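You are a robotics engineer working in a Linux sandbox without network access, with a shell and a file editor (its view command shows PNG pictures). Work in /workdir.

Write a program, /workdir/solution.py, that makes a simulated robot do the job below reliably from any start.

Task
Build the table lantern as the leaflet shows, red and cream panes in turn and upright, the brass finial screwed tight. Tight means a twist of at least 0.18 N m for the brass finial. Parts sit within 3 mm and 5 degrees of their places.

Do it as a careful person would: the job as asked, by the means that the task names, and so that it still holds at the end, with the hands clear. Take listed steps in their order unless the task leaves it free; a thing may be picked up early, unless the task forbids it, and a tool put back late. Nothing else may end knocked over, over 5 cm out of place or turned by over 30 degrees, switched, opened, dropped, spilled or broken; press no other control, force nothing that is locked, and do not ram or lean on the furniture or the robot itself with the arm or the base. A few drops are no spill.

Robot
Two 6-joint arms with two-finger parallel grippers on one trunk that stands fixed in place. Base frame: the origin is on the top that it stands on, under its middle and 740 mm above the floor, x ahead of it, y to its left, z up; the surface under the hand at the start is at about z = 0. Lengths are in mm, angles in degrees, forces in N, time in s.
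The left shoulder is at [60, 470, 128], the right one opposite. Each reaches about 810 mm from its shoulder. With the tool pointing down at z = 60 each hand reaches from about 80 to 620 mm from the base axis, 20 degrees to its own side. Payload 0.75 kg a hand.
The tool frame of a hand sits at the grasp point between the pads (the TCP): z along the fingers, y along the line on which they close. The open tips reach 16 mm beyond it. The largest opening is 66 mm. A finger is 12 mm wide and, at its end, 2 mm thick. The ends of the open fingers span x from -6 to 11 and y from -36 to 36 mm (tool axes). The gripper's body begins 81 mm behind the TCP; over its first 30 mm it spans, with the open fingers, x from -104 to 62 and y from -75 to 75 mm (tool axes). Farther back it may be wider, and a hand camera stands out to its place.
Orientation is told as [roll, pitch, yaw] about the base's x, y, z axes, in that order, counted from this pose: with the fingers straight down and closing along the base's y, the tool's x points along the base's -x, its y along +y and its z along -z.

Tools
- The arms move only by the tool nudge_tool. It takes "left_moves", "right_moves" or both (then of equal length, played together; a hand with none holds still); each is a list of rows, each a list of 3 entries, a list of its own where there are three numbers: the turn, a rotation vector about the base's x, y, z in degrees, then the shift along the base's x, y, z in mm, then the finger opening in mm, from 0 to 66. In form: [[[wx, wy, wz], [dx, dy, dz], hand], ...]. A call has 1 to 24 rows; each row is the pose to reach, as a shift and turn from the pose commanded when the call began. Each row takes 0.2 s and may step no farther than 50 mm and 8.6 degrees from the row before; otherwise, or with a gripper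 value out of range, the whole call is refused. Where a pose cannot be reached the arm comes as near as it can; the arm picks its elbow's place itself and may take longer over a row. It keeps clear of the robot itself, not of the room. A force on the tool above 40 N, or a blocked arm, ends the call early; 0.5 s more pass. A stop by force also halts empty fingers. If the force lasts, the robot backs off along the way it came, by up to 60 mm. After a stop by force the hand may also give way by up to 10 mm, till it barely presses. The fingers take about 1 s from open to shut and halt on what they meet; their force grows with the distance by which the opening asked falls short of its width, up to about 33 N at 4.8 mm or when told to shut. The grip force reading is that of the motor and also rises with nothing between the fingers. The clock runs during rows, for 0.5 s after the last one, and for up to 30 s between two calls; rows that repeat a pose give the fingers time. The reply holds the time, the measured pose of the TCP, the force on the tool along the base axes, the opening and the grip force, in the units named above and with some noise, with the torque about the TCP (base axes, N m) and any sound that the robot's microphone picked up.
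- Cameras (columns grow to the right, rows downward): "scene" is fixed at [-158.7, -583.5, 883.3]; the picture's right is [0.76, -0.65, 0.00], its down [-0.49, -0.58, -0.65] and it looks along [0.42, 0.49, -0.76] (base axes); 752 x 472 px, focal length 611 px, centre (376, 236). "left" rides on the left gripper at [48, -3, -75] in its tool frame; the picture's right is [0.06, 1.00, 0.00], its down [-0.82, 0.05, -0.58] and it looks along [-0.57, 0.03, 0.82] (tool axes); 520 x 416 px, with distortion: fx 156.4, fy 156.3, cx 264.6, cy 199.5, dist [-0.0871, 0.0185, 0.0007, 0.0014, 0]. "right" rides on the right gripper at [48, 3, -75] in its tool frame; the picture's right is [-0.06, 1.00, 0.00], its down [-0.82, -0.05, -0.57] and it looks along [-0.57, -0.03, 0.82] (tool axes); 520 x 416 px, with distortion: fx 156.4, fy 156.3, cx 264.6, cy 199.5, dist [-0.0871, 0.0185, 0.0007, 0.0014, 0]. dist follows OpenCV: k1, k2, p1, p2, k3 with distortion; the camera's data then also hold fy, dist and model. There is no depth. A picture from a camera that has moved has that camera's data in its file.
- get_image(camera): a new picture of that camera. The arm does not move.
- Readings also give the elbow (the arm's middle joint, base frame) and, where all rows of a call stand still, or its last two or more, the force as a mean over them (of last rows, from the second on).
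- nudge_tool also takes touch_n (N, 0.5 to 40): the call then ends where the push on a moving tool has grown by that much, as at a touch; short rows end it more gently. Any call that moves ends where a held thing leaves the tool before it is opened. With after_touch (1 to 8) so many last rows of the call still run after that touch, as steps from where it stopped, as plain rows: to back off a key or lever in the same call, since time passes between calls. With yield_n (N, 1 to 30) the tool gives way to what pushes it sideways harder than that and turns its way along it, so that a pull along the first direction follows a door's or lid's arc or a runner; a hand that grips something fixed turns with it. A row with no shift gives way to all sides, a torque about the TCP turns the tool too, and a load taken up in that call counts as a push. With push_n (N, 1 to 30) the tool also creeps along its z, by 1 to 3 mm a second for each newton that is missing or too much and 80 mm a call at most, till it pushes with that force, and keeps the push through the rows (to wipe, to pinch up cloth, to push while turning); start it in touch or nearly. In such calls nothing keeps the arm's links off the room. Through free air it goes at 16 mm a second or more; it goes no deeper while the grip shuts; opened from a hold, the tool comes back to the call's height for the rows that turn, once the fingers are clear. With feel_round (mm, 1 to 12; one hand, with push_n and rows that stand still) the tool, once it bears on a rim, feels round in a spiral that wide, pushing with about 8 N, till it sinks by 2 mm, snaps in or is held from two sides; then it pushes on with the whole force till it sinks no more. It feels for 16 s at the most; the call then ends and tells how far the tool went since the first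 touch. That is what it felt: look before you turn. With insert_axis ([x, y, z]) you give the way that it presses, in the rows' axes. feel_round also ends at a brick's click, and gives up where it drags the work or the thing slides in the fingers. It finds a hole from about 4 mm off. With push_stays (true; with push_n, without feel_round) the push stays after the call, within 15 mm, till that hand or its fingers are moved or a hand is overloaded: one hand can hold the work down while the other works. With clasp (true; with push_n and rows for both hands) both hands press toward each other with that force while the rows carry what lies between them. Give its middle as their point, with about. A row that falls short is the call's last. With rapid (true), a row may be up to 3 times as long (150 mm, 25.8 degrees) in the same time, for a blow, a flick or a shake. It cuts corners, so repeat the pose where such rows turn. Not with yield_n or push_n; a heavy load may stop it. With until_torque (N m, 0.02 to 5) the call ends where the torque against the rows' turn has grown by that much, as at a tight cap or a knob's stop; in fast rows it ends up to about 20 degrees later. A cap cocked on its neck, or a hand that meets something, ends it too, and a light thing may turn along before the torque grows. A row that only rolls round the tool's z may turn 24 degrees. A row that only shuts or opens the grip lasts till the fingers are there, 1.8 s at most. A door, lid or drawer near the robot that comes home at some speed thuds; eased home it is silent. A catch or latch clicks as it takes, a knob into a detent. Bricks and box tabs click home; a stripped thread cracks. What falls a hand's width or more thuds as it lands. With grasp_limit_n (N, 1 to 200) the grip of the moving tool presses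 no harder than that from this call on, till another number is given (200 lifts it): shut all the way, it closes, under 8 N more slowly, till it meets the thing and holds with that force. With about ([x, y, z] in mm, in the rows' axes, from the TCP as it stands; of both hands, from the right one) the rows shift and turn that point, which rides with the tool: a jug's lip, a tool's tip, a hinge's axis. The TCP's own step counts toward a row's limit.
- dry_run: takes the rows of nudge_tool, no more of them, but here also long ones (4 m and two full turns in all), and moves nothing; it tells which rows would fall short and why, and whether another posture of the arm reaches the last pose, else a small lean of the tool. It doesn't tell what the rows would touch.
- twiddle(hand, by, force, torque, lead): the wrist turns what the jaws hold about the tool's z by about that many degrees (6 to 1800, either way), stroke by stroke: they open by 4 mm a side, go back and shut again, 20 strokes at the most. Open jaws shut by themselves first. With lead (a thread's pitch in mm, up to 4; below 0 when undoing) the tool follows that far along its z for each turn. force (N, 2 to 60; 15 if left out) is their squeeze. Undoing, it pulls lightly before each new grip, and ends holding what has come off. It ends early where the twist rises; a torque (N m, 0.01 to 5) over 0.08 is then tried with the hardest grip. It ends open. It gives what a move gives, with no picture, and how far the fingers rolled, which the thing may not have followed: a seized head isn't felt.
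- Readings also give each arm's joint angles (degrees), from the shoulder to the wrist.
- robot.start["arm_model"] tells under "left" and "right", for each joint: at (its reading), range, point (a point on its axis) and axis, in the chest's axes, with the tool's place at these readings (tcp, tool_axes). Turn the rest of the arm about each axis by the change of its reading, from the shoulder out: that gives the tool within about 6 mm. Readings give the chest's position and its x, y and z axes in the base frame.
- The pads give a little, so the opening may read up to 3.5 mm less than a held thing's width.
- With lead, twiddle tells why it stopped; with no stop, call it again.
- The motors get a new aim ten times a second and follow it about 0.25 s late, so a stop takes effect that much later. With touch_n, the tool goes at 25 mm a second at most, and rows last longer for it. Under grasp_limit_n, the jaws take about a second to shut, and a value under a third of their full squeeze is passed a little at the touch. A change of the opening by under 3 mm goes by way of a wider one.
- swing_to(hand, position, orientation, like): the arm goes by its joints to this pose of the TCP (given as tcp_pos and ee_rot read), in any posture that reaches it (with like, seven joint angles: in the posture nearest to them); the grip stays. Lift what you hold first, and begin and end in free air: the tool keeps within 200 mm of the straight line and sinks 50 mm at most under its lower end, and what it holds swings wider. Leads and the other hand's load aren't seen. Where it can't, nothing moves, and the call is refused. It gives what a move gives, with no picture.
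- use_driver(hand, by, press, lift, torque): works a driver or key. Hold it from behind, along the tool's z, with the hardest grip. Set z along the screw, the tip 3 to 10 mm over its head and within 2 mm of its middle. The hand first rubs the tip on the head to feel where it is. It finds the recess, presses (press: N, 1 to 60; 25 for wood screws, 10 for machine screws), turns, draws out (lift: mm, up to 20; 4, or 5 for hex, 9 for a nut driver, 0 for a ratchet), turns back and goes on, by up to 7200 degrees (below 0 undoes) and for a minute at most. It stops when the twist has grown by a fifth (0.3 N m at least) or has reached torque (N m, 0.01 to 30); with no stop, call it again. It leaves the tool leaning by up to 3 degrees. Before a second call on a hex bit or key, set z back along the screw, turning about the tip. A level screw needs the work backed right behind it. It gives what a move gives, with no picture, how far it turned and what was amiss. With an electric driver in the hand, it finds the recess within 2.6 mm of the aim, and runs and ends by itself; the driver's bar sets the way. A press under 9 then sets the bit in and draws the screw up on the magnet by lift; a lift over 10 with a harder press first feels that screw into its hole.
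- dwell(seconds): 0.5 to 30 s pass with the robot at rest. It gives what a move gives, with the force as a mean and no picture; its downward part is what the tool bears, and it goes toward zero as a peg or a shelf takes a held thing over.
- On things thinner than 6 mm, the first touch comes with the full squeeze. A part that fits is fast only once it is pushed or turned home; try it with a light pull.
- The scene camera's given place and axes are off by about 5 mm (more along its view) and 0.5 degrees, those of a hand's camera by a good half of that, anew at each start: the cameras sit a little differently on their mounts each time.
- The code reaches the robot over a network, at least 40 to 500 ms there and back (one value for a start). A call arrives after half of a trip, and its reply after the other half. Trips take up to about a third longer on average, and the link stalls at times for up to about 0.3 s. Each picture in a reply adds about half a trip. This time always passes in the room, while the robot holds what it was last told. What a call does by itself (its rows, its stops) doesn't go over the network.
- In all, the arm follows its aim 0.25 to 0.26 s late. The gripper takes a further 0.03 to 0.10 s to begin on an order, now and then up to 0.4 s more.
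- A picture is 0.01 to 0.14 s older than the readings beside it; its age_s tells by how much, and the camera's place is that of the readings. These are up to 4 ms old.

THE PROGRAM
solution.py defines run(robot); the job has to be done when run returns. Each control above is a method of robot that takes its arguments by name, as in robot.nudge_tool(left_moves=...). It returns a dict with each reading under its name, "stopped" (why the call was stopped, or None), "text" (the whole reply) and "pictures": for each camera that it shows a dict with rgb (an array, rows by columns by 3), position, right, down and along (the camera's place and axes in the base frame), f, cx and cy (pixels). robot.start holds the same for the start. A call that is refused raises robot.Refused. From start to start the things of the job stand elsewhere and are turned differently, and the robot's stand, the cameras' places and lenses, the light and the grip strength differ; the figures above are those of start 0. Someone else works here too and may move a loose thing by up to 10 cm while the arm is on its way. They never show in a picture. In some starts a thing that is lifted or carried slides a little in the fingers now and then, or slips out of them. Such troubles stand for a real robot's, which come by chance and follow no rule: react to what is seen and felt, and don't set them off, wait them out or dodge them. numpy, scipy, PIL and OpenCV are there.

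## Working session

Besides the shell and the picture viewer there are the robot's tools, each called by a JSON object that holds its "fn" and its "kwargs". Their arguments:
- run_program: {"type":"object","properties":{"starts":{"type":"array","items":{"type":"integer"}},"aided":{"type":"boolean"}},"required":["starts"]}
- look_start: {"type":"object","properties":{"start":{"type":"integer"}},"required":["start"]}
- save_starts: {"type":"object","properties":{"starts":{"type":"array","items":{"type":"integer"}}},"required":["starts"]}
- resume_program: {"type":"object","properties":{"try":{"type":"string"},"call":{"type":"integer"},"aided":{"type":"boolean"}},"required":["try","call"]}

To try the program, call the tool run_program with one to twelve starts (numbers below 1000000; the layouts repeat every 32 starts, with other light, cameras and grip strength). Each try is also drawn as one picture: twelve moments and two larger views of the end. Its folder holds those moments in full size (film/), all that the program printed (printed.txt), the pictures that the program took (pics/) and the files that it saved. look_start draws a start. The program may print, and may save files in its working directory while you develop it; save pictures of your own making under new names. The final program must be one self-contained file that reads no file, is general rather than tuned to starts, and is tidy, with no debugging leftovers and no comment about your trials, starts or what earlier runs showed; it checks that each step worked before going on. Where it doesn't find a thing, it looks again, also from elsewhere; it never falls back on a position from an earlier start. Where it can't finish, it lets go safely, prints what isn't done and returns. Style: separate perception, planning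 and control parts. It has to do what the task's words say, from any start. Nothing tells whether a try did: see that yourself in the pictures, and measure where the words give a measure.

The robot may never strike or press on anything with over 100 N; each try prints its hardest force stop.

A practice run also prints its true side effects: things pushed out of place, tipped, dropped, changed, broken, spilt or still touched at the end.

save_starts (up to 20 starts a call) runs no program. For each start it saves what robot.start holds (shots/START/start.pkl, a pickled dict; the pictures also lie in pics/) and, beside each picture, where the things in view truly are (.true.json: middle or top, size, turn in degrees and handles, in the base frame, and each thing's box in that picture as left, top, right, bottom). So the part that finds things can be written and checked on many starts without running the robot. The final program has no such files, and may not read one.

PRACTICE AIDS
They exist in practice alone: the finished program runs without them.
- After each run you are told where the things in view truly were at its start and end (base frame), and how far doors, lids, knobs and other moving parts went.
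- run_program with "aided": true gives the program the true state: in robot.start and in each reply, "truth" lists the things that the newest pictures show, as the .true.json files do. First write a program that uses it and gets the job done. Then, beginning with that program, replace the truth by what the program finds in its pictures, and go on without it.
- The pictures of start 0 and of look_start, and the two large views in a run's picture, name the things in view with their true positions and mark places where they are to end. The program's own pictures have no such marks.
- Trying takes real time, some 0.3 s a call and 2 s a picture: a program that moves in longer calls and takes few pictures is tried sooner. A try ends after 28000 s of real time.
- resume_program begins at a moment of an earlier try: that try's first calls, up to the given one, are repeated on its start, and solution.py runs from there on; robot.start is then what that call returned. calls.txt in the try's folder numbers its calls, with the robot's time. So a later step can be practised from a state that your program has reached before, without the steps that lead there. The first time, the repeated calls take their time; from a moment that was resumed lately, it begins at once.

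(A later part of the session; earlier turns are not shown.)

```bash
cd /workdir && cat src/20_shapes.py src/25_parts.py src/27_hand.py
```

```text
# ======================================================================================
# Perception: models of the parts
# ======================================================================================

FACES = 14


def hexagon(radius, z):
    return np.array([polar(radius, a, z) for a in range(0, 360, 60)])


def rectangle(length, width, z):
    return np.array([(sx * length / 2, sy * width / 2, z) for sx, sy in ((1, 1), (-1, 1), (-1, -1), (1, -1))])


class Shape:
    """A part as a camera sees it: samples along its edges, and convex solids that hide them.

    A sample is a point, its tangent and a shade. Seen from above, outlines run anticlockwise;
    the shade is 1 where the inside is the darker side, -1 where it is the lighter, 0 for either.
    """

    def __init__(self):
        self.fixed = np.zeros((0, 7))
        self.girths = np.zeros((0, 4))
        self.solids = np.zeros((0, FACES, 4))
        self.skin = np.zeros((0, 3))

    def _add(self, points, tangents, shade):
        self.fixed = np.vstack([self.fixed, np.c_[points, tangents, np.full(len(points), shade)]])
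        return self

    def line(self, a, b, count, shade=0):
        a, b = np.asarray(a, float), np.asarray(b, float)
        share = (np.arange(count)[:, None] + 0.75) / (count + 0.5)
        return self._add(a + share * (b - a), np.tile(unit(b - a), (count, 1)), shade)

    def outline(self, corners, counts, shade=0):
        for a, b, count in zip(corners, np.roll(corners, -1, 0), np.resize(counts, len(corners))):
            self.line(a, b, count, shade)
        return self

    def circle(self, centre, radius, count, shade=0):
        spokes = np.array([polar(1, a) for a in np.arange(count) * 360 / count])
        return self._add(centre + radius * spokes, np.cross(Z, spokes), shade)

    def flank(self, low, high, count, shade=0):
        """The outline of a cone round the z axis between two (radius, z) pairs."""
        share = (np.arange(count)[:, None] + 0.75) / (count + 0.5)
        rings = np.array(low) + share * np.subtract(high, low)
        slope = (high[0] - low[0]) / (high[1] - low[1])
        self.girths = np.vstack([self.girths, np.c_[rings, np.full(count, slope), np.full(count, shade)]])
        return self

    def prism(self, corners, bottom, inset=0.3):
        """A solid that reaches from a level convex outline down to z = bottom."""
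        normals = unit(np.cross(np.roll(corners, -1, 0) - corners, Z))
        planes = np.vstack([np.c_[normals, (normals * corners).sum(1)], [*Z, corners[0][2]], [*-Z, -bottom]])
        planes[:, 3] -= inset
        self.solids = np.concatenate([self.solids, np.resize(planes, (1, FACES, 4))])
        rim = np.vstack([np.linspace(a, b, 1 + int(norm(b - a) / 14), endpoint=False)
                         for a, b in zip(corners, np.roll(corners, -1, 0))])
        heights = np.linspace(bottom, corners[0][2], 2 + int((corners[0][2] - bottom) / 40))
        self.skin = np.vstack([self.skin, *(rim * (1, 1, 0) + z * Z for z in heights)])
        return self

    def drum(self, radius, bottom, top):
        return self.prism(np.array([polar(radius, a, top) for a in range(0, 360, 30)]), bottom)

    def samples(self, eye):
        """All samples for a camera at this place in the part's own frame."""
        if not len(self.girths):
            return self.fixed
        radius, z, slope, shade = self.girths.T
        cosine = (radius + slope * (eye[2] - z)) / max(np.hypot(eye[0], eye[1]), 1e-6)
        found = [self.fixed]
        for side in (1, -1):
            angle = np.arctan2(eye[1], eye[0]) + side * np.arccos(np.clip(cosine, -1, 1))
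            c, s = np.cos(angle), np.sin(angle)
            tangents = side * unit(np.c_[slope * c, slope * s, np.ones_like(c)])
            found.append(np.c_[radius * c, radius * s, z, tangents, shade][np.abs(cosine) < 0.95])
        return np.vstack(found)

    def hides(self, eye, points):
        """Which of the points lie behind the solids, all in the part's own frame."""
        if not len(self.solids):
            return np.zeros(len(points), bool)
        room = (self.solids[..., 3] - self.solids[..., :3] @ eye)[..., None]
        rate = self.solids[..., :3] @ (points - eye).T + 1e-9
        crossing = room / rate
        enter = np.where(rate < 0, crossing, 0).max(1)
        leave = np.where(rate > 0, crossing, 1).min(1)
        return (np.maximum(enter, 0) < np.minimum(leave, 1)).any(0)
DECK = 24.0
RACK_TOP = 20.0
SOCKET = 14.0
POST_CIRCLE = 70.0
POST_SHOULDER = 104.5


def hole_frame(index):
    return level(polar(POST_CIRCLE, 60 * index, DECK))


def slot_frame(index):
    return level(polar(POST_CIRCLE * np.sqrt(0.75), 60 * index + 30, DECK), 60 * index + 120)


def base_shape():
    shape = Shape().outline(hexagon(88.9, DECK), 16).prism(hexagon(88.9, DECK), 0).prism(hexagon(94, 8), 0)
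    for index in range(6):
        shape.circle(hole_frame(index)[:3, 3], 4.8, 10, 1)
        shape.outline(carry(slot_frame(index), rectangle(54, 5.4, 0)), [10, 1], 1)
    return shape.circle((DECK + 8) * Z, 21.7, 24).circle((DECK + 8) * Z, 18.7, 24)


def candle_shape():
    shape = Shape().circle(38 * Z, 18, 30).circle(0 * Z, 18, 24).flank((18, 0), (18, 38), 8).drum(18, 0, 38)
    return shape.flank((2, 39), (3.8, 44), 2).circle(44 * Z, 3.8, 10).flank((3.8, 44), (0.3, 56), 4).drum(1, 38, 56)


def shade_shape():
    shape = Shape().circle(66 * Z, 26, 36).circle(66 * Z, 23.5, 30).circle(0 * Z, 26, 24)
    return shape.flank((26, 0), (26, 66), 10).drum(26, 0, 66)


def post_shape():
    shape = Shape().flank((7.2, SOCKET), (7.2, POST_SHOULDER), 10).drum(7.3, SOCKET, POST_SHOULDER)
    shape.circle(POST_SHOULDER * Z, 7.2, 20).circle(SOCKET * Z, 7.2, 14).circle(POST_SHOULDER * Z, 4.1, 12)
    return shape.flank((4.1, POST_SHOULDER), (4.1, 109), 2).flank((4.1, 109), (1.2, 114), 2).drum(3.2, 0, 112)


def pane_shape():
    shape = Shape().outline(rectangle(52.5, 5, 104), [12, 2]).prism(rectangle(52.5, 5, 104), 0)
    for corner in rectangle(52.5, 5, 0):
        shape.line(corner, corner + 104 * Z, 8)
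    for corner in rectangle(44, 5, 0):
        shape.line(corner + 20 * Z, corner + 88 * Z, 6).line(corner + 88 * Z, corner * Y + 88 * Z, 4)
    return shape


def crown_shape():
    shape = Shape().outline(hexagon(82.4, 10), 10).outline(hexagon(82.4, 0), 8).outline(hexagon(57.8, 10), 6)
    for angle in range(0, 360, 60):
        shape.circle(polar(POST_CIRCLE, angle, 10), 4.2, 10)
    shape.flank((8, 12), (8, 46), 6).circle(46 * Z, 8, 14).circle(10 * Z, 8, 12).flank((2.8, 47), (2.8, 56), 3)
    return shape.prism(hexagon(82.4, 10), 0).drum(8, 10, 46).drum(2.8, 46, 58)


def roof_shape():
    shape = Shape().outline(hexagon(99, 9), 14).circle(42 * Z, 15, 20).circle(42 * Z, 8.5, 14).circle(33 * Z, 15, 16)
    for angle in range(0, 360, 60):
        for side in (1.3, -1.3):
            eave, knee, top = carry(level(yaw=angle), [(99, side, 10.3), (60, side, 16.6), (15.5, side, 35.2)])
            shape.line(eave, knee, 4).line(knee, top, 4)
    return shape.prism(hexagon(99, 9), 0).prism(hexagon(57, 15), 0).prism(hexagon(34, 24), 0).drum(15, 33, 42)


def finial_shape():
    shape = Shape().circle(14.3 * Z, 13, 24).circle(0 * Z, 13, 24).circle(26.3 * Z, 8.5, 14)
    shape.flank((13, 0), (13, 14.3), 3).flank((13, 14.3), (6, 21), 3).flank((6, 23), (8.5, 26.3), 2)
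    shape.flank((8.5, 26.3), (6, 32), 2).flank((6, 32), (0.5, 37), 3)
    return shape.drum(13, 0, 14.3).drum(7, 21, 30).drum(1, 30, 37)


def rack_shape(length, width):
    top = rectangle(length, width, RACK_TOP)
    return Shape().outline(top, 12).outline(rectangle(length, width, 0), 8).prism(top, 0)


@dataclass(eq=False)
class Kind:
    """A sort of thing and how it is handled."""

    name: str
    shape: Shape
    radius: float
    height: float
    period: float  # It looks the same after a turn by this angle.
    grip_height: float = 0
    grip_width: float = 0
    pad: tuple = (4, 0, 6)  # The point of the tool that goes to the grip height on the thing's axis.
    opening: float = 66
    weight: float = 0  # In N.
    seats: tuple = ()


def rack_seats(columns, rows):
    return tuple(level((x, y, RACK_TOP - SOCKET)) for x in columns for y in rows)


ROUND = 15
FINGERTIP = (4.5, 0, 11)
BASE = Kind("base", base_shape(), 94, 32, 60, 29.5, 43.5, FINGERTIP, weight=4.5)
CANDLE = Kind("candle", candle_shape(), 18, 56, ROUND, 27, 36, opening=56, weight=0.3)
SHADE = Kind("shade", shade_shape(), 26, 66, ROUND, 55, 52, weight=0.3)
POST = Kind("post", post_shape(), 7.5, 114, ROUND, 93, 14.5, opening=30)
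PANE = Kind("pane", pane_shape(), 27, 104, 180, 95, 5, opening=20)
CROWN = Kind("crown frame", crown_shape(), 83, 58, 60, 33, 16, opening=36, weight=1.0)
ROOF = Kind("roof", roof_shape(), 99, 42, 60, 38.5, 30, FINGERTIP, opening=48, weight=1.0)
FINIAL = Kind("finial", finial_shape(), 13, 37, ROUND, 7.5, 26, (0, 0, 11), opening=46, weight=0.4)
POST_RACK = Kind("post rack", rack_shape(130, 90), 79, RACK_TOP, 180, seats=rack_seats((-45, 0, 45), (-25, 25)))
PANE_RACK = Kind("pane rack", rack_shape(145, 145), 103, RACK_TOP, 180, seats=rack_seats((-35, 35), (-52, 0, 52)))
PANE_COLOURS = ("red", "cream")
# The small things, with the room that each needs beside the base in order to be picked up when its turn comes.
SMALL = {CANDLE: 15, SHADE: 15, FINIAL: 75}

# Where the parts belong, in the base's frame.
SEATS = {CANDLE: [level(DECK * Z)], SHADE: [level(DECK * Z)],
         POST: [raised(hole_frame(index), -SOCKET) for index in range(6)],
         PANE: [raised(slot_frame(index), -SOCKET) for index in range(6)],
         CROWN: [level(114.5 * Z)], ROOF: [level(120 * Z)], FINIAL: [level(162 * Z)]}


class Thing:
    """One thing on the table, or seated in another."""

    def __init__(self, kind, seat, holder=None):
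        self.kind, self.seat, self.holder, self.colour = kind, seat, holder, None

    @property
    def frame(self):
        return self.seat if self.holder is None else self.holder.frame @ self.seat
# Edges of one finger in the tool frame, with y counted outward from its pad: front, tip, back, window.
FINGER_EDGES = np.array([[(9.27, 3.38, 12.21), (19.82, 26.44, -40.84)], [(9.17, -0.1, 15.0), (1.48, -0.1, 15.21)],
                         [(-2.84, 0.45, 10.21), (-26.44, 6.97, -54.81)], [(8.18, 4.53, -30.59), (11.16, 6.39, -46.7)],
                         [(18.54, 7.44, -56.24), (5.98, 7.27, -56.32)]])


def finger_edges(width, side):
    return (FINGER_EDGES + width / 2 * Y) * (1, side, 1)


def fingers_shape(width):
    shape = Shape()
    for a, b in np.vstack([finger_edges(width, 1), finger_edges(width, -1)]):
        shape.line(a, b, 14)
    return shape


@functools.cache
def hand_skin(opening):
    """Points on the gripper in the tool frame, each with the room that it needs round it."""
    points = []
    for z in range(15, -70, -6):
        back, front = max(1.5 - 0.8 * (15 - z), -3 - 0.36 * (10 - z)), 9.2 + 0.2 * (15 - z)
        for y in (opening / 2, opening / 2 + 2 + 0.43 * min(15 - z, 58)):
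            across = np.linspace(back, front, 2 + int((front - back) / 10))
            points += [(x, side * y, z, 0.06 * (15 - z)) for x in across for side in (1, -1)]
    for low, high in (((-104, -75, -111), (62, 75, -81)), ((-125, -40, -160), (45, 40, -95)),
                      ((30, -24, -110), (80, 24, -64))):
        axes = [np.linspace(a, b, 2 + int((b - a) / step)) for a, b, step in zip(low, high, (17, 17, 35))]
        points += [(x, y, z, 8) for x in axes[0] for y in axes[1] for z in axes[2]]
    return np.array(points, float)
```

```bash
cd /workdir && cat src/30_fit.py src/35_calibration.py src/45_bench.py
```

```text
# ======================================================================================
# Perception: pictures and the fitting of models to their edges
# ======================================================================================

class View:
    """One picture with its lens. 'read' is the camera's pose as the robot tells it."""

    def __init__(self, picture):
        self.rgb = np.asarray(picture["rgb"], np.float32)
        self.smooth = cv2.GaussianBlur(self.rgb, (0, 0), 0.6)
        self.focal = np.array([picture["f"], picture.get("fy", picture["f"])], float)
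        self.centre = np.array([picture["cx"], picture["cy"]], float)
        self.dist = np.array(picture.get("dist", np.zeros(5)), float)
        u, _, vt = np.linalg.svd(np.column_stack([picture["right"], picture["down"], picture["along"]]))
        self.read = level(picture["position"])
        self.read[:3, :3] = u @ vt
        self.clear = np.zeros(self.rgb.shape[:2], bool)
        self.clear[3:-3, 3:-3] = True

    def project(self, points):
        """Pixels of points given in the camera's frame."""
        depth = np.maximum(points[..., 2], 0.25 * np.hypot(points[..., 0], points[..., 1]) + 1e-6)
        x, y = points[..., 0] / depth, points[..., 1] / depth
        k1, k2, p1, p2, k3 = self.dist
        r2 = x * x + y * y
        gain = 1 + r2 * (k1 + r2 * (k2 + r2 * k3))
        u = x * gain + 2 * p1 * x * y + p2 * (r2 + 2 * x * x)
        v = y * gain + 2 * p2 * x * y + p1 * (r2 + 2 * y * y)
        return np.stack([u, v], -1) * self.focal + self.centre

    def rays(self, pixels):
        """Directions in the camera's frame through these pixels."""
        flat = ((np.asarray(pixels, float) - self.centre) / self.focal).reshape(-1, 1, 2)
        ideal = cv2.undistortPointsIter(flat, np.eye(3), self.dist, None, None, (cv2.TERM_CRITERIA_COUNT, 30, 0))
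        return unit(np.c_[ideal[:, 0], np.ones(len(ideal))])

    def shows(self, pixels):
        rows = np.clip(np.rint(pixels[..., 1]), 0, self.clear.shape[0] - 1).astype(int)
        columns = np.clip(np.rint(pixels[..., 0]), 0, self.clear.shape[1] - 1).astype(int)
        return self.clear[rows, columns]

    def colours(self, pixels, image=None):
        """The smoothed picture, or another image of its size, at a 2-d array of pixels."""
        return cv2.remap(self.smooth if image is None else image, pixels.astype(np.float32), None,
                         cv2.INTER_LINEAR, borderMode=cv2.BORDER_REPLICATE)


class Edges:
    """The visible edge samples of some (shape, pose in the camera's frame) pairs."""

    def __init__(self, view, bodies, screens=()):
        self.view = view
        rows, owners = [], []
        for index, (shape, frame) in enumerate(bodies):
            own = shape.samples(inverse(frame)[:3, 3])
            rows.append(np.c_[own[:, :3], carry(frame, own[:, :3]), own[:, 3:6] @ frame[:3, :3].T, own[:, 6]])
            owners.append(np.full(len(own), index))
        rows, owners = np.vstack(rows), np.concatenate(owners)
        pixels = view.project(rows[:, 3:6])
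        keep = view.shows(pixels) & (rows[:, 5] > 5)
        for shape, frame in [*bodies, *screens]:
            back = inverse(frame)
            keep[keep] = ~shape.hides(back[:3, 3], carry(back, rows[keep, 3:6]))
        rows = rows[keep]
        self.kept, self.owners, self.pixels = keep, owners[keep], pixels[keep]
        self.local, self.points, self.shades = rows[:, :3], rows[:, 3:6], rows[:, 9]
        self.tangents = unit(view.project(rows[:, 3:6] + 0.1 * rows[:, 6:9]) - self.pixels)
        self.normals = np.c_[-self.tangents[:, 1], self.tangents[:, 0]]

    def __len__(self):
        return len(self.pixels)

    def moved(self, bodies):
        """How far each sample goes along its normal when the bodies take these poses."""
        frames = np.array([frame for _, frame in bodies])[self.owners]
        points = np.einsum("nij,nj->ni", frames[:, :3, :3], self.local) + frames[:, :3, 3]
        return ((self.view.project(points) - self.pixels) * self.normals).sum(1)

    def search(self, reach):
        """For each sample, the distance to the likeliest edge along its normal and that edge's clarity (0 to 1)."""
        offsets = np.arange(-reach - 1.5, reach + 1.6, 0.5)
        track = self.pixels[:, None] + offsets[None, :, None] * self.normals[:, None]
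        profile = sum(self.view.colours(track + k * self.tangents[:, None]) for k in (-1, 0, 1)) / 3
        change = profile[:, 2:] - profile[:, :-2]
        size = norm(change, axis=2)
        contrast = size / (2.5 + 0.05 * profile[:, 1:-1].mean(2))
        contrast[change.sum(2) * self.shades[:, None] < 0] = 0
        before, middle, after = size[:, :-2], size[:, 1:-1], size[:, 2:]
        squared = contrast[:, 1:-1] ** 2
        clarity = np.where((middle >= before) & (middle > after) & (squared > 0.5), squared / (squared + 4), 0)
        offsets = offsets[2:-2]
        best = (clarity * np.exp(-(offsets / reach) ** 2)).argmax(1)
        at = np.arange(len(best)), best
        curve = np.minimum(before[at] - 2 * middle[at] + after[at], -1e-6)
        return offsets[best] + np.clip(0.25 * (before[at] - after[at]) / curve, -0.25, 0.25), clarity[at]


class Fit:
    """Fits place(x), a list of (shape, pose in the camera's frame), to the picture's edges.

    x is expected near zero, with the given spread (standard deviations, or a covariance).
    """

    EDGE_NOISE = 1.0

    def __init__(self, view, place, spread, start=None, screens=(), reaches=(5, 3, 2, 1.5)):
        spread = np.asarray(spread, float)
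        prior = np.diag(spread ** -2.0) if spread.ndim == 1 else np.linalg.inv(spread)
        self.x = np.zeros(len(spread)) if start is None else np.array(start, float)
        self.information = np.zeros_like(prior)
        for reach in reaches:
            edges = Edges(view, place(self.x), screens)
            if len(edges) < 6:
                break
            self._improve(edges, place, prior, reach)
        self.bodies = place(self.x)
        self.edges = Edges(view, self.bodies, screens)
        self.support = np.zeros(0)
        if len(self.edges):
            gap, clarity = self.edges.search(2)
            self.support = clarity * np.exp(-(gap / 1.2) ** 2)
        self.total = float(self.support.sum())
        self.quality = self.total / max(len(self.support), 12)
        self.surprise = float(self.x @ prior @ self.x)
        self.covariance = np.linalg.inv(self.information + prior)

    def _improve(self, edges, place, prior, reach):
        gap, clarity = edges.search(reach)
        slopes = np.column_stack([edges.moved(place(self.x + 0.02 * e)) / 0.02 for e in np.eye(len(self.x))])
        step = np.zeros(len(self.x))
        for scale in np.geomspace(reach, max(0.25 * reach, 0.6), 5):
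            weight = clarity / (1 + ((gap - slopes @ step) / scale) ** 2) ** 1.5 / self.EDGE_NOISE ** 2
            self.information = slopes.T @ (slopes * weight[:, None])
            step = np.linalg.solve(self.information + prior, slopes.T @ (weight * gap) - prior @ self.x)
        self.x = self.x + step

    def quality_of(self, index):
        own = self.support[self.edges.owners == index]
        return float(own.sum() / max(len(own), 8))


@functools.lru_cache(maxsize=2)
def edge_maps(view):
    """Edge clarity for eight directions of the normal, spread out a little."""
    gx = cv2.Sobel(view.smooth, cv2.CV_32F, 1, 0, scale=0.125)
    gy = cv2.Sobel(view.smooth, cv2.CV_32F, 0, 1, scale=0.125)
    xx, yy, xy = (gx * gx).sum(2), (gy * gy).sum(2), (gx * gy).sum(2)
    squared = (xx + yy) / (2.5 + 0.05 * view.smooth.mean(2)) ** 2
    maps = []
    for angle in np.arange(8) * np.pi / 8:
        c, s = float(np.cos(angle)), float(np.sin(angle))
        share = (c * c * xx + 2 * c * s * xy + s * s * yy) / (xx + yy + 1e-6)
        maps.append(cv2.GaussianBlur(squared / (squared + 8) * (share * share) ** 2, (0, 0), 1.5) * view.clear)
    return np.array(maps)


def best_shift(maps, edges, span):
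    """The shift in pixels, up to span, that lays most samples on edges of their direction, and the mean score."""
    if len(edges) < 6:
        return np.zeros(2), 0.0
    direction = np.rint(np.arctan2(edges.normals[:, 1], edges.normals[:, 0]) * 8 / np.pi).astype(int) % 8
    score = np.zeros((2 * span + 1, 2 * span + 1), np.float32)
    for d, (u, v) in zip(direction, np.rint(edges.pixels).astype(int)):
        top, left = max(span - v, 0), max(span - u, 0)
        window = maps[d, v - span + top:v + span + 1, u - span + left:u + span + 1]
        score[top:top + window.shape[0], left:left + window.shape[1]] += window
    row, column = np.unravel_index(score.argmax(), score.shape)
    return np.array([column - span, row - span], float), float(score.max() / max(len(edges), 20))


def placed(group, frame):
    return [(shape, frame @ seat) for shape, seat in group]


def fit_group(view, group, frame, spread, screens=(), reaches=(5, 3, 2, 1.5), start=None):
    """The Fit of (shape, seat) pairs that move together about a frame, with that frame as it is found.

    Frames are in the base's axes here, and spread is about the frame's own.
    """
    back = inverse(view.pose)
    fit = Fit(view, lambda x: placed(group, back @ frame @ pose(x[3:], x[:3])), spread, start,
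              placed(screens, back), reaches)
    fit.frame = frame @ pose(fit.x[3:], fit.x[:3])
    return fit


def seek(view, group, guesses, spread, span, screens=(), keep=3):
    """The best fit_group within span pixels of any of some rough frames."""
    maps, back = edge_maps(view), inverse(view.pose)
    ranked = []
    for guess in guesses:
        edges = Edges(view, placed(group, back @ guess), placed(screens, back))
        shift, score = best_shift(maps, edges, span)
        if score > 0:
            middle = edges.points.mean(0)
            ray = view.pose[:3, :3] @ view.rays([view.project(middle) + shift])[0]
            before = view.pose[:3, :3] @ middle
            guess = level(ray * before[2] / min(ray[2], -0.1) - before) @ guess
        ranked.append((score, guess))
    ranked.sort(key=lambda entry: -entry[0])
    return max((fit_group(view, group, guess, spread, screens, (5, 4, 3, 2, 1.5)) for _, guess in ranked[:keep]),
               key=lambda fit: fit.quality)


# ======================================================================================
# Perception: where a hand and its camera truly are
# ======================================================================================

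class Calibration:
    """Corrects one arm's readings. Its errors are six joint offsets and a small step at the tool."""

    SPREAD = np.array([0.8, 0.8, 0.8, 2, 2, 3.5, 0.25, 0.25, 0.25, 0.8, 0.6, 1.2])
    MOUNT_SPREAD = np.array([0.3, 0.3, 0.3, 3, 3, 3])
    SIGHTING_NOISE = np.diag([0.12, 0.12, 0.12, 0.25, 0.25, 0.25]) ** 2

    def __init__(self, chain, view, rigging, width):
        self.chain, self.errors, self.sightings = chain, np.zeros(12), {}
        fingers = fingers_shape(width)
        starts = np.c_[np.zeros((9, 3)), np.vstack([np.zeros(3), 3 * np.eye(3), -3 * np.eye(3), 7 * Z, -7 * Z])]
        fits = [Fit(view, lambda x: [(fingers, inverse(nudged(rigging, x)))], self.MOUNT_SPREAD, start,
                    reaches=(14, 10, 6, 3, 2)) for start in starts]
        self.mount = nudged(rigging, max(fits, key=lambda fit: fit.quality).x)

    def tool(self, joints, errors=None):
        errors = self.errors if errors is None else errors
        return self.chain.forward(joints + errors[:6]) @ pose(errors[9:], errors[6:9])

    def joints(self, tool):
        return self.chain.solve(tool @ inverse(pose(self.errors[9:], self.errors[6:9]))) - self.errors[:6]

    def mask_fingers(self, view, width):
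        covered = np.zeros(view.clear.shape, np.uint8)
        for side in (1, -1):
            front, tip, back = view.project(carry(inverse(self.mount), finger_edges(width, side)[:3]))
            knuckle = front[0] + 0.2 * (front[1] - front[0])
            border = view.centre[0] + side * 400
            corners = [front[0], *tip, *back, (back[1][0], 600), (border, 600), (border, knuckle[1]), knuckle]
            cv2.fillPoly(covered, [np.rint(corners).astype(np.int32)], 1)
        view.clear &= cv2.dilate(covered, np.ones((7, 7))) == 0

    def learn(self, key, joints, seen, covariance):
        """Takes in a sighting, in the camera's frame, of a thing that stands level on the table.

        Sightings with the same key show one thing that has not moved between them.
        """
        weight = np.linalg.inv(np.linalg.cholesky(covariance + self.SIGHTING_NOISE))
        self.sightings.setdefault(key, []).append((joints, self.mount @ seen, weight))
        for _ in range(2):
            information, pull = np.diag(self.SPREAD ** -2), -self.errors * self.SPREAD ** -2
            for group in self.sightings.values():
                slopes, gaps = self._equations(group)
                information, pull = information + slopes.T @ slopes, pull - slopes.T @ gaps
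            self.errors = self.errors + np.linalg.solve(information, pull)

    def _equations(self, group):
        """Linear equations for the errors, with the thing's own unknown place taken out."""
        frames = [self.tool(joints) @ seen for joints, seen, _ in group]
        place = level(frames[-1][:3, 3] * (1, 1, 0), yaw_of(frames[-1]))
        rows = []
        for frame, (joints, seen, weight) in zip(frames, group):
            slopes = [step_between(np.eye(4), inverse(frame) @ self.tool(joints, self.errors + 0.1 * e) @ seen) / 0.1
                      for e in np.eye(12)]
            gap = step_between(np.eye(4), inverse(place) @ frame)
            rows.append(weight @ np.column_stack([*slopes, gap, np.eye(6)[:, 2:5]]))
        rows, trust = np.array(rows), np.ones(len(rows))
        for _ in range(2):
            own, free = np.split((rows * trust[:, None, None]).reshape(-1, 16), [13], axis=1)
            own = own - free @ np.linalg.lstsq(free, own, rcond=None)[0]
            slopes, gaps = own[:, :12], own[:, 12]
            rest = gaps - slopes @ np.linalg.solve(slopes.T @ slopes + np.diag(self.SPREAD ** -2), slopes.T @ gaps)
            trust = (1 + (rest.reshape(-1, 6) ** 2).sum(1) / 15) ** -0.5
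        return slopes, gaps
# ======================================================================================
# Perception: keeping track of the things
# ======================================================================================

STANDING_SPREAD = np.array([0.3, 0.3, 3, 4, 4, 0.8])
MEMBER_SPREAD = np.array([1, 1, 1, 1, 1, 0.6])
HELD_SPREAD = np.array([0.6, 1.5, 1.0, 1.0, 0.4, 1.2])
PLAIN = 0.3  # The least quality of a fit that counts as seeing the thing.


class Bench:
    """All the things of the job, and where they were last seen."""

    def __init__(self, start):
        self.things = []
        self.far_limit = 600.0
        self.mast = [(Shape().drum(55, 0, 65).drum(35, 0, 110).drum(25, 0, 600), np.eye(4))]

    def all(self, kind):
        return [thing for thing in self.things if thing.kind is kind]

    def one(self, kind):
        return next(iter(self.all(kind)), None)

    def held_by(self, holder):
        return [thing for thing in self.things if thing.holder is holder]

    def loose(self):
        return self.held_by(None)

    def bodies(self, *without):
        return [(thing.kind.shape, thing.frame) for thing in self.things if thing not in without]

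    def obstacles(self, *without):
        """The bodies, the camera's mast and whatever stands behind the things."""
        backdrop = Shape().prism(rectangle(200, 2000, 600) + 100 * X, -100)
        return [*self.bodies(*without), *self.mast, (backdrop, pose(self.far_limit * X, 15 * Y))]

    def track(self, view, thing, span=8):
        """Follows a thing that stands on the table, or in a rack, from where it was; tells if it is seen there."""
        root = thing.holder or thing
        members = self.held_by(root) if root.kind.seats else []
        group = [(root.kind.shape, np.eye(4))] + [(member.kind.shape, member.seat) for member in members]
        spread = STANDING_SPREAD * (1, 1, 0.01 if root.kind.period == ROUND else 1, 1, 1, 1)
        fit = seek(view, group, [upright(root.frame)], spread, span, self.bodies(root, *members))
        dbg('track', root.kind.name, fit.quality, len(fit.support), step_between(root.frame, fit.frame)); keep(view, fit)  #DBG
        if fit.quality < PLAIN:
            return False
        root.seat = fit.frame
        if thing in members:
            fit = fit_group(view, [(thing.kind.shape, np.eye(4))], thing.frame, MEMBER_SPREAD, self.bodies(thing))
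            dbg('track', thing.kind.name, fit.quality, len(fit.support), fit.x); keep(view, fit)  #DBG
            if fit.quality < PLAIN:
                return False
            thing.seat = inverse(root.frame) @ fit.frame
        return True

    def track_held(self, view, thing):
        """Measures how a thing sits in the fingers; tells if it is seen there."""
        pad = thing.holder.frame @ level(thing.kind.pad)
        group = [(thing.kind.shape, inverse(pad) @ thing.frame)]
        fits = [fit_group(view, group, raised(pad, -slip), HELD_SPREAD, self.bodies(thing), (3, 2, 1.5))
                for slip in (0, 3, 6, 10)]
        fit = max(fits, key=lambda fit: fit.quality + 0.04 * (fit is fits[0]))
        dbg('held', thing.kind.name, fit.quality, len(fit.support), step_between(np.eye(4), inverse(pad) @ fit.frame)); keep(view, fit)  #DBG
        if fit.quality < PLAIN:
            return False
        thing.seat = inverse(thing.holder.frame) @ fit.frame @ group[0][1]
        return True
```

```bash
cd /workdir && cat src/50_plan.py src/60_arm.py
```

```text
# ======================================================================================
# Planning
# ======================================================================================

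class Trouble(Exception):
    """A step cannot be planned, or has not gone as planned."""


TILTS = (0, 10, 20, 30, 40, -15, -30)
JOINT_MARGINS = np.array([(10, -10), (6, -6), (30, -8), (95, -95), (120, -4), (8, -8)])
TRAVEL_MARGIN = 14.0
UNWORKABLE = 100.0


class Room:
    """The solids that a hand has to keep clear of."""

    def __init__(self, bodies):
        self.solids = np.concatenate([shape.solids * (1, 1, 1, -1) @ inverse(frame) for shape, frame in bodies])

    def clearance(self, tool, skin, table=True):
        """The least gap, up to 30 mm, between the solids and points (x, y, z, room needed) of the tool."""
        points = np.c_[carry(tool, skin[:, :3]), np.ones(len(skin))]
        middle, half = (points.max(0) + points.min(0)) / 2, np.ptp(points, axis=0) / 2
        near = self.solids[(self.solids @ middle - np.abs(self.solids) @ half).max(1) < 40]
        gaps = (near @ points.T).max(1).min(0, initial=40)
        return min(float(((np.minimum(gaps, points[:, 2]) if table else gaps) - skin[:, 3]).min()), 30.0)


def strain(arm, tool):
    """What a pose costs the arm: more near full stretch and at the end of the wrist's roll."""
    joints = arm.calibration.joints(tool)
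    low, high = (arm.chain.limits + JOINT_MARGINS).T
    if (joints < low).any() or (joints > high).any():
        return UNWORKABLE
    return max(0.0, 55 - joints[2]) / 15 + (joints[5] / 150) ** 2


def within_reach(arm, tool):
    """The pose, with the fingers leaning outward as far as the arm needs them to."""
    axis = unit(np.cross(tool[:3, 3] - arm.chain.shoulder, Z))
    for lean in range(0, 62, 2):
        leaning = nudged(tool, np.r_[lean * axis, 0, 0, 0])
        joints = arm.calibration.joints(leaning)
        if joints[2] > 27 and joints[4] < arm.chain.limits[4, 1] - 2.5:
            return leaning
    raise Trouble(f"a place is beyond the {arm.hand} arm's reach")


def way(arm, start, end, shares):
    """Poses on the straight line between two, turning the way that the joints can go."""
    first, last = arm.calibration.joints(start), arm.calibration.joints(end)
    for share in shares:
        between = arm.calibration.tool(first + share * (last - first))
        between[:3, 3] = start[:3, 3] + share * (end[:3, 3] - start[:3, 3])
        yield within_reach(arm, between)


def way_length(arm, start, end):
    turn = np.abs(arm.calibration.joints(end) - arm.calibration.joints(start)).max()
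    return max(norm(end[:3, 3] - start[:3, 3]), 4 * turn)


def plan_route(arm, goal, skin, room):
    """Poses that lead up, across and down to the goal: as low as is clear, and straight across if possible."""
    start = arm.tool
    hub = arm.chain.shoulder * (1, 0.55, 0) + 200 * X
    roll = (arm.joints[5] + arm.calibration.joints(within_reach(arm, goal))[5]) / 2
    detour = pointing(hub, heading(hub - arm.chain.shoulder) + roll)
    lowest, routes = max(start[2, 3], goal[2, 3]), []
    for corners in ([start, goal], [start, detour, goal]):
        for height in np.arange(lowest, max(lowest, 285) + 1, 15):
            try:
                across = [within_reach(arm, raised(corner, height - corner[2, 3])) for corner in corners]
                gap = min(room.clearance(tool, skin) for a, b in zip(across, across[1:])
                          for tool in way(arm, a, b, np.linspace(0, 1, 2 + int(way_length(arm, a, b) / 20))))
            except Trouble:
                break
            if gap >= TRAVEL_MARGIN:
                return [*across, goal]
            routes.append((gap, [*across, goal]))
    gap, route = max(routes, key=lambda entry: entry[0], default=(-1, None))
    if gap < 0:
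        raise Trouble(f"the {arm.hand} hand has no clear way")
    return route


@functools.cache
def grasps(kind):
    """The ways to hold a thing, as (cost, tool pose in its frame)."""
    yaws = {BASE: (0, 20, 40), CROWN: (0, 20, 40), ROOF: (0, 12, -12)}.get(kind, (0,))
    return [((tilt / 20) ** 2 + (tilt < 0), pointing(kind.grip_height * Z, yaw, tilt) @ level(-np.array(kind.pad)))
            for tilt in TILTS for yaw in yaws]


class Access:
    """For each arm and grasp, the cheapest of the turns that leave a thing at this frame looking the same."""

    def __init__(self, arms, kind, frame, room):
        skin = hand_skin(kind.opening)
        skin = skin[skin[:, 2] < kind.pad[2] - 8]
        turns = np.arange(0, 360, kind.period)
        costs = np.full((len(arms), len(grasps(kind)), len(turns)), UNWORKABLE)
        for a, g, t in np.ndindex(costs.shape):
            tool = frame @ level(yaw=turns[t]) @ grasps(kind)[g][1]
            cost = strain(arms[a], raised(tool, 20))
            if cost < UNWORKABLE:
                gap = room.clearance(tool, skin)
                if gap > 0:
                    costs[a, g, t] = cost + 12 / (gap + 3) + grasps(kind)[g][0] / 2
        self.costs, self.turns = costs.min(2), turns[costs.argmin(2)]


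@dataclass
class Transfer:
    """Which arm takes a thing, by what grasp, and how the thing is turned at its new place."""

    cost: float
    arm: object
    grasp: np.ndarray
    turn: np.ndarray


def plan_transfer(arms, kind, source, target, upright_only=False):
    """The best Transfer between two Accesses."""
    costs = (source.costs + target.costs)[:, :1 if upright_only else None]
    best = np.unravel_index(costs.argmin(), costs.shape)
    return Transfer(costs[best], arms[best[0]], level(yaw=source.turns[best]) @ grasps(kind)[best[1]][1],
                    level(yaw=target.turns[best] - source.turns[best]))


def reach_cost(chain, points, height, along=None):
    """A rough cost of working at many points. The tool may tilt outward, or only along a given direction."""
    offset, rise = (points - chain.shoulder)[..., :2], height - chain.shoulder[2]
    distance = norm(offset, axis=-1)
    lever = distance if along is None else np.abs((offset * along[..., :2]).sum(-1))
    costs = []
    for stretch in (0, 0.5, 1):
        span = (chain.upper + chain.fore) * (0.925 + 0.05 * stretch)
        excess = (distance ** 2 + rise ** 2 + chain.hand ** 2 - span ** 2) / (2 * chain.hand)
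        tilt = np.degrees(np.arctan2(lever, -rise) - np.arccos(np.clip(excess / np.hypot(lever, rise), -1, 1)))
        costs.append(stretch + np.where(excess < -rise, 0, np.where(tilt < 40, (tilt / 20) ** 2, 10)))
    return np.min(costs, 0)


def footprint_gaps(points, thing):
    """The distances on the table from many points to a thing."""
    planes = thing.kind.shape.solids[0]
    sides = planes[planes[:, 2] == 0]
    return (carry(inverse(upright(thing.frame)), points) @ sides[:, :3].T - sides[:, 3]).max(-1)


def table_grid(step):
    return np.array([(x, y, 0.0) for x in range(40, 460, step) for y in range(-400, 401, step)])


def plan_site(arms, bench):
    """Where to stand the base so that the arms reach all its holes and slots with the parts that go there."""
    base, rest = bench.one(BASE), [thing for thing in bench.loose() if thing.kind is not BASE]
    points = table_grid(10)
    points = points[(norm(points, axis=1) > 185) & (points[:, 0] < base.frame[0, 3] + 30) & (abs(points[:, 1]) < 220)]
    sites = np.array([upright(base.frame)] + [level(point, yaw) for point in points for yaw in range(0, 60, 10)])
    centres = sites[:, :3, 3]

    def carrying(thing, seat, along=False):
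        frames, height = sites @ seat, thing.kind.grip_height + 30
        return np.min([np.maximum(
            reach_cost(arm.chain, thing.frame[:3, 3], height, thing.frame[:3, 0] if along else None),
            reach_cost(arm.chain, frames[:, :3, 3], seat[2, 3] + height, frames[:, :3, 0] if along else None))
            for arm in arms], 0)

    cost = 1.0 * (np.arange(len(sites)) > 0) + norm(centres - centres[0], axis=1) / 300
    cost += np.clip(215 - norm(centres, axis=1), 0, None) / 30
    cost += sum(carrying(bench.one(POST), seat) for seat in SEATS[POST]) / 2
    cost += sum(carrying(bench.one(kind), SEATS[kind][0]) for kind in (CROWN, ROOF))
    cost += 3 * np.min([reach_cost(arm.chain, centres, SEATS[FINIAL][0][2, 3] + 40) for arm in arms], 0)
    panes = [[[carrying(pane, seat, True) for seat in SEATS[PANE]] for pane in bench.all(PANE) if pane.colour == colour]
             for colour in PANE_COLOURS]
    cost += np.min([sum(np.min([sum(pane[slot] for pane, slot in zip(alike, slots))
                                for slots in itertools.permutations(range((first + index) % 2, 6, 2))], 0)
                        for index, alike in enumerate(panes)) for first in (0, 1)], 0)
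    for thing in rest:
        gaps = footprint_gaps(centres, thing) - BASE.radius
        if thing.kind in SMALL:
            cost += 1.5 * (gaps < SMALL[thing.kind])
        else:
            cost[1:] += UNWORKABLE * (gaps[1:] < 10) + np.clip(25 - gaps[1:], 0, None) / 30
    return sites[cost.argmin()]


def plan_spots(arms, bench, thing, site, count=6):
    """Free places on the table to stand a small thing on, well away from the lantern's site; the best first."""
    points = table_grid(20)
    gaps = np.min([footprint_gaps(points, other) for other in bench.loose() if other is not thing], 0)
    gaps = np.min([gaps, norm(points, axis=1) - 110, norm(points - site[:3, 3], axis=1) - 150,
                   bench.far_limit - 50 - points[:, 0],
                   *(norm((points - arm.chain.shoulder)[:, :2], axis=1) - 170 for arm in arms)], 0)
    reach = np.array([reach_cost(arm.chain, points, 60) for arm in arms])
    fetch, deliver = (np.array([[reach_cost(arm.chain, frame[:3, 3], height)] for arm in arms])
                      for frame, height in ((thing.frame, 60), (site, SEATS[thing.kind][0][2, 3] + 40)))
    cost = np.maximum(reach, fetch).min(0) + 3 * np.maximum(reach, deliver).min(0)
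    cost += 60 / np.clip(gaps - thing.kind.radius, 0.1, 70) + norm(points - thing.frame[:3, 3], axis=1) / 800
    spots = []
    for index in np.argsort(cost):
        if gaps[index] > thing.kind.radius + 15 and all(norm(points[index] - spot[:3, 3]) > 50 for spot in spots):
            spots.append(level(points[index]))
            if len(spots) == count:
                break
    return spots


# ======================================================================================
# Control: one arm
# ======================================================================================

class Arm:
    """Moves a hand to true poses. The joints are soft: each command allows for their sag and their friction."""

    FRICTION = np.array([0.27, 1.12, 0.70, 0.27, 0.42, 0.35])
    CREEP_TIME = np.array([4.0, 30.0, 5.0, 2.2, 2.2, 40.0])
    SOFTNESS = np.array([0.04, 0.04, 0.02, 0.05, 0.05, 0.0])
    ROW_TIME = 0.2

    def __init__(self, robot, hand):
        self.robot, self.hand = robot, hand
        self.chain = Chain(robot.start, hand)
        self._read(robot.start)
        self.opening = float(np.clip(self.width, 0, 66))
        self.load = 0.0
        self.sag = np.array([0.0, 0.55, 0.3, 0.0, 0.2, 0.0])
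        self.aim = self.chain.forward(self.joints - 0.6 * self.sag)
        view = View(robot.start["pictures"][hand])
        self.rigging, self.rigging_steps = inverse(self.reading) @ view.read, []
        self.calibration = Calibration(self.chain, view, self.rigging, self.width)
        self.first_view = self._place(view)

    @property
    def tool(self):
        return self.calibration.tool(self.joints)

    frame = tool

    def _read(self, reply):
        roll, pitch, yaw = reply[self.hand + "_ee_rot"]
        turned = pose(turn=pitch * Y) @ pose(turn=roll * X) @ FINGERS_DOWN
        self.reading = level(reply[self.hand + "_tcp_pos"], yaw) @ turned
        self.joints = self.chain.solve(self.reading)
        self.width, self.reply = reply[self.hand + "_width"], reply

    def _place(self, view):
        self.calibration.mask_fingers(view, self.width)
        view.pose = self.tool @ self.calibration.mount
        return view

    def look(self):
        view = View(self.robot.get_image(camera=self.hand)["pictures"][self.hand])
        self.rigging_steps.append(step_between(self.rigging, inverse(self.reading) @ view.read))
        self.joints = self.chain.solve(view.read @ inverse(nudged(self.rigging, np.median(self.rigging_steps, 0))))
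        return self._place(view)

    def _send(self, commands, **options):
        """Plays joint commands as rows."""
        poses = [self.aim]
        for command in commands:
            start, step = poses[-1], step_between(poses[-1], self.chain.forward(command))
            count = int(max(norm(step[:3]) / 8.4, norm(step[3:]) / 48)) + 1
            poses += [nudged(start, step * (k + 1) / count) for k in range(count)]
        for chunk in np.array_split(poses[1:], (len(poses) + 22) // 24):
            steps = [step_between(self.aim, target) for target in chunk]
            rows = [[step[:3].tolist(), step[3:].tolist(), self.opening] for step in steps]
            self._read(self.robot.nudge_tool(**{self.hand + "_moves": rows}, **options))
            self.aim = chunk[-1]
            if self.reply["stopped"] or "out of reach" in self.reply["text"]:
                self.aim = self.reading
                raise Trouble(f"the {self.hand} arm stopped short: {self.reply['stopped'] or 'out of reach'}")

    def _route(self, targets, pace):
        """Joint angles row by row, with the tool going straight from pose to pose and slowing at each."""
        route, here = [self.joints], self.tool
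        for index, target in enumerate(within_reach(self, target) for target in targets):
            length = way_length(self, here, target)
            if length < 1.5 and index + 1 < len(targets):
                continue
            rows = int(length / pace) + 1
            shares = np.arange(1, rows + 1) / rows
            if length / rows > 4:
                shares = np.r_[shares[:-1], 1 - np.array([0.45, 0.15, 0]) / rows]
            route += [self.calibration.joints(tool) for tool in way(self, here, target, shares)]
            here = target
        return route

    def _command(self, joints):
        """The command under which the joints rest at these angles, bearing the load."""
        levers = self.chain.slopes(joints, (0, 0, 0))[5] if self.load else 0
        return joints - self.sag + self.load * self.SOFTNESS * levers

    def move(self, *targets, pace=30.0, free=True):
        """Goes through the poses, at pace mm a row. What a free move falls short by is taken for sag."""
        route = self._route(targets, pace)
        lead, commands = np.zeros(6), []
        for before, joints in zip(route, route[1:]):
            lead = np.clip(lead + (joints - before) / 0.15, -1, 1)
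            commands.append(self._command(joints) + lead * self.FRICTION)
        self._send([*commands, commands[-1], commands[-1], self._command(route[-1])])
        if free:
            gain = 0.8 if np.abs(route[-1] - route[0]).max() > 10 else 0.5
            self.sag += gain * np.clip(self.joints - route[-1], -1.5, 1.5)

    def settle(self, target, point=(0, 0, 0), tolerance=0.4):
        """Brings a point of the tool onto its place. Small errors are crept away, below the friction's limit."""
        for _ in range(6):
            error = step_between(self.tool @ level(point), target @ level(point))
            if norm(error[3:] * (1, 1, 0.4)) < tolerance and norm(error[:3]) < 2 * tolerance:
                return
            if norm(error[3:]) > 4 or norm(error[:3]) > 0.8 or abs(error[2]) > 0.5:
                self.move(target)
                continue
            rows = 10 if norm(error[3:]) > 1.2 else 5
            share = 1 - np.exp(-rows * self.ROW_TIME / self.CREEP_TIME)
            weight = np.array([0.8, 0.8, 0.8, 1, 1, 0.4])
            slopes = weight[:, None] * self.chain.slopes(self.joints, point) * share * self.FRICTION
            drive = lsq_linear(np.vstack([slopes, 0.12 * np.eye(6)]), np.r_[weight * error, np.zeros(6)],
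                               (-0.7, 0.7)).x * self.FRICTION
            expected = self.joints + share * drive
            self._send([self._command(self.joints) + drive] * rows + [self._command(expected)])
            self.sag += np.clip(self.joints - expected, -0.1, 0.1)

    def grip(self, opening, force=200):
        self.opening = float(opening)
        self._send([self.chain.solve(self.aim)], grasp_limit_n=force)

    def relax(self):
        """Stops pushing against whatever the hand touches."""
        self._send([self._command(self.joints)])

    def press(self, force):
        """Pushes down with about this many N beyond the friction."""
        levers = self.chain.slopes(self.joints, (0, 0, 0))[5]
        push = -force * self.SOFTNESS * levers - self.FRICTION * np.clip(levers / 3, -1, 1)
        self._send([self._command(self.joints) + share * push for share in (0.5, 0.75, 1, 1)])
```

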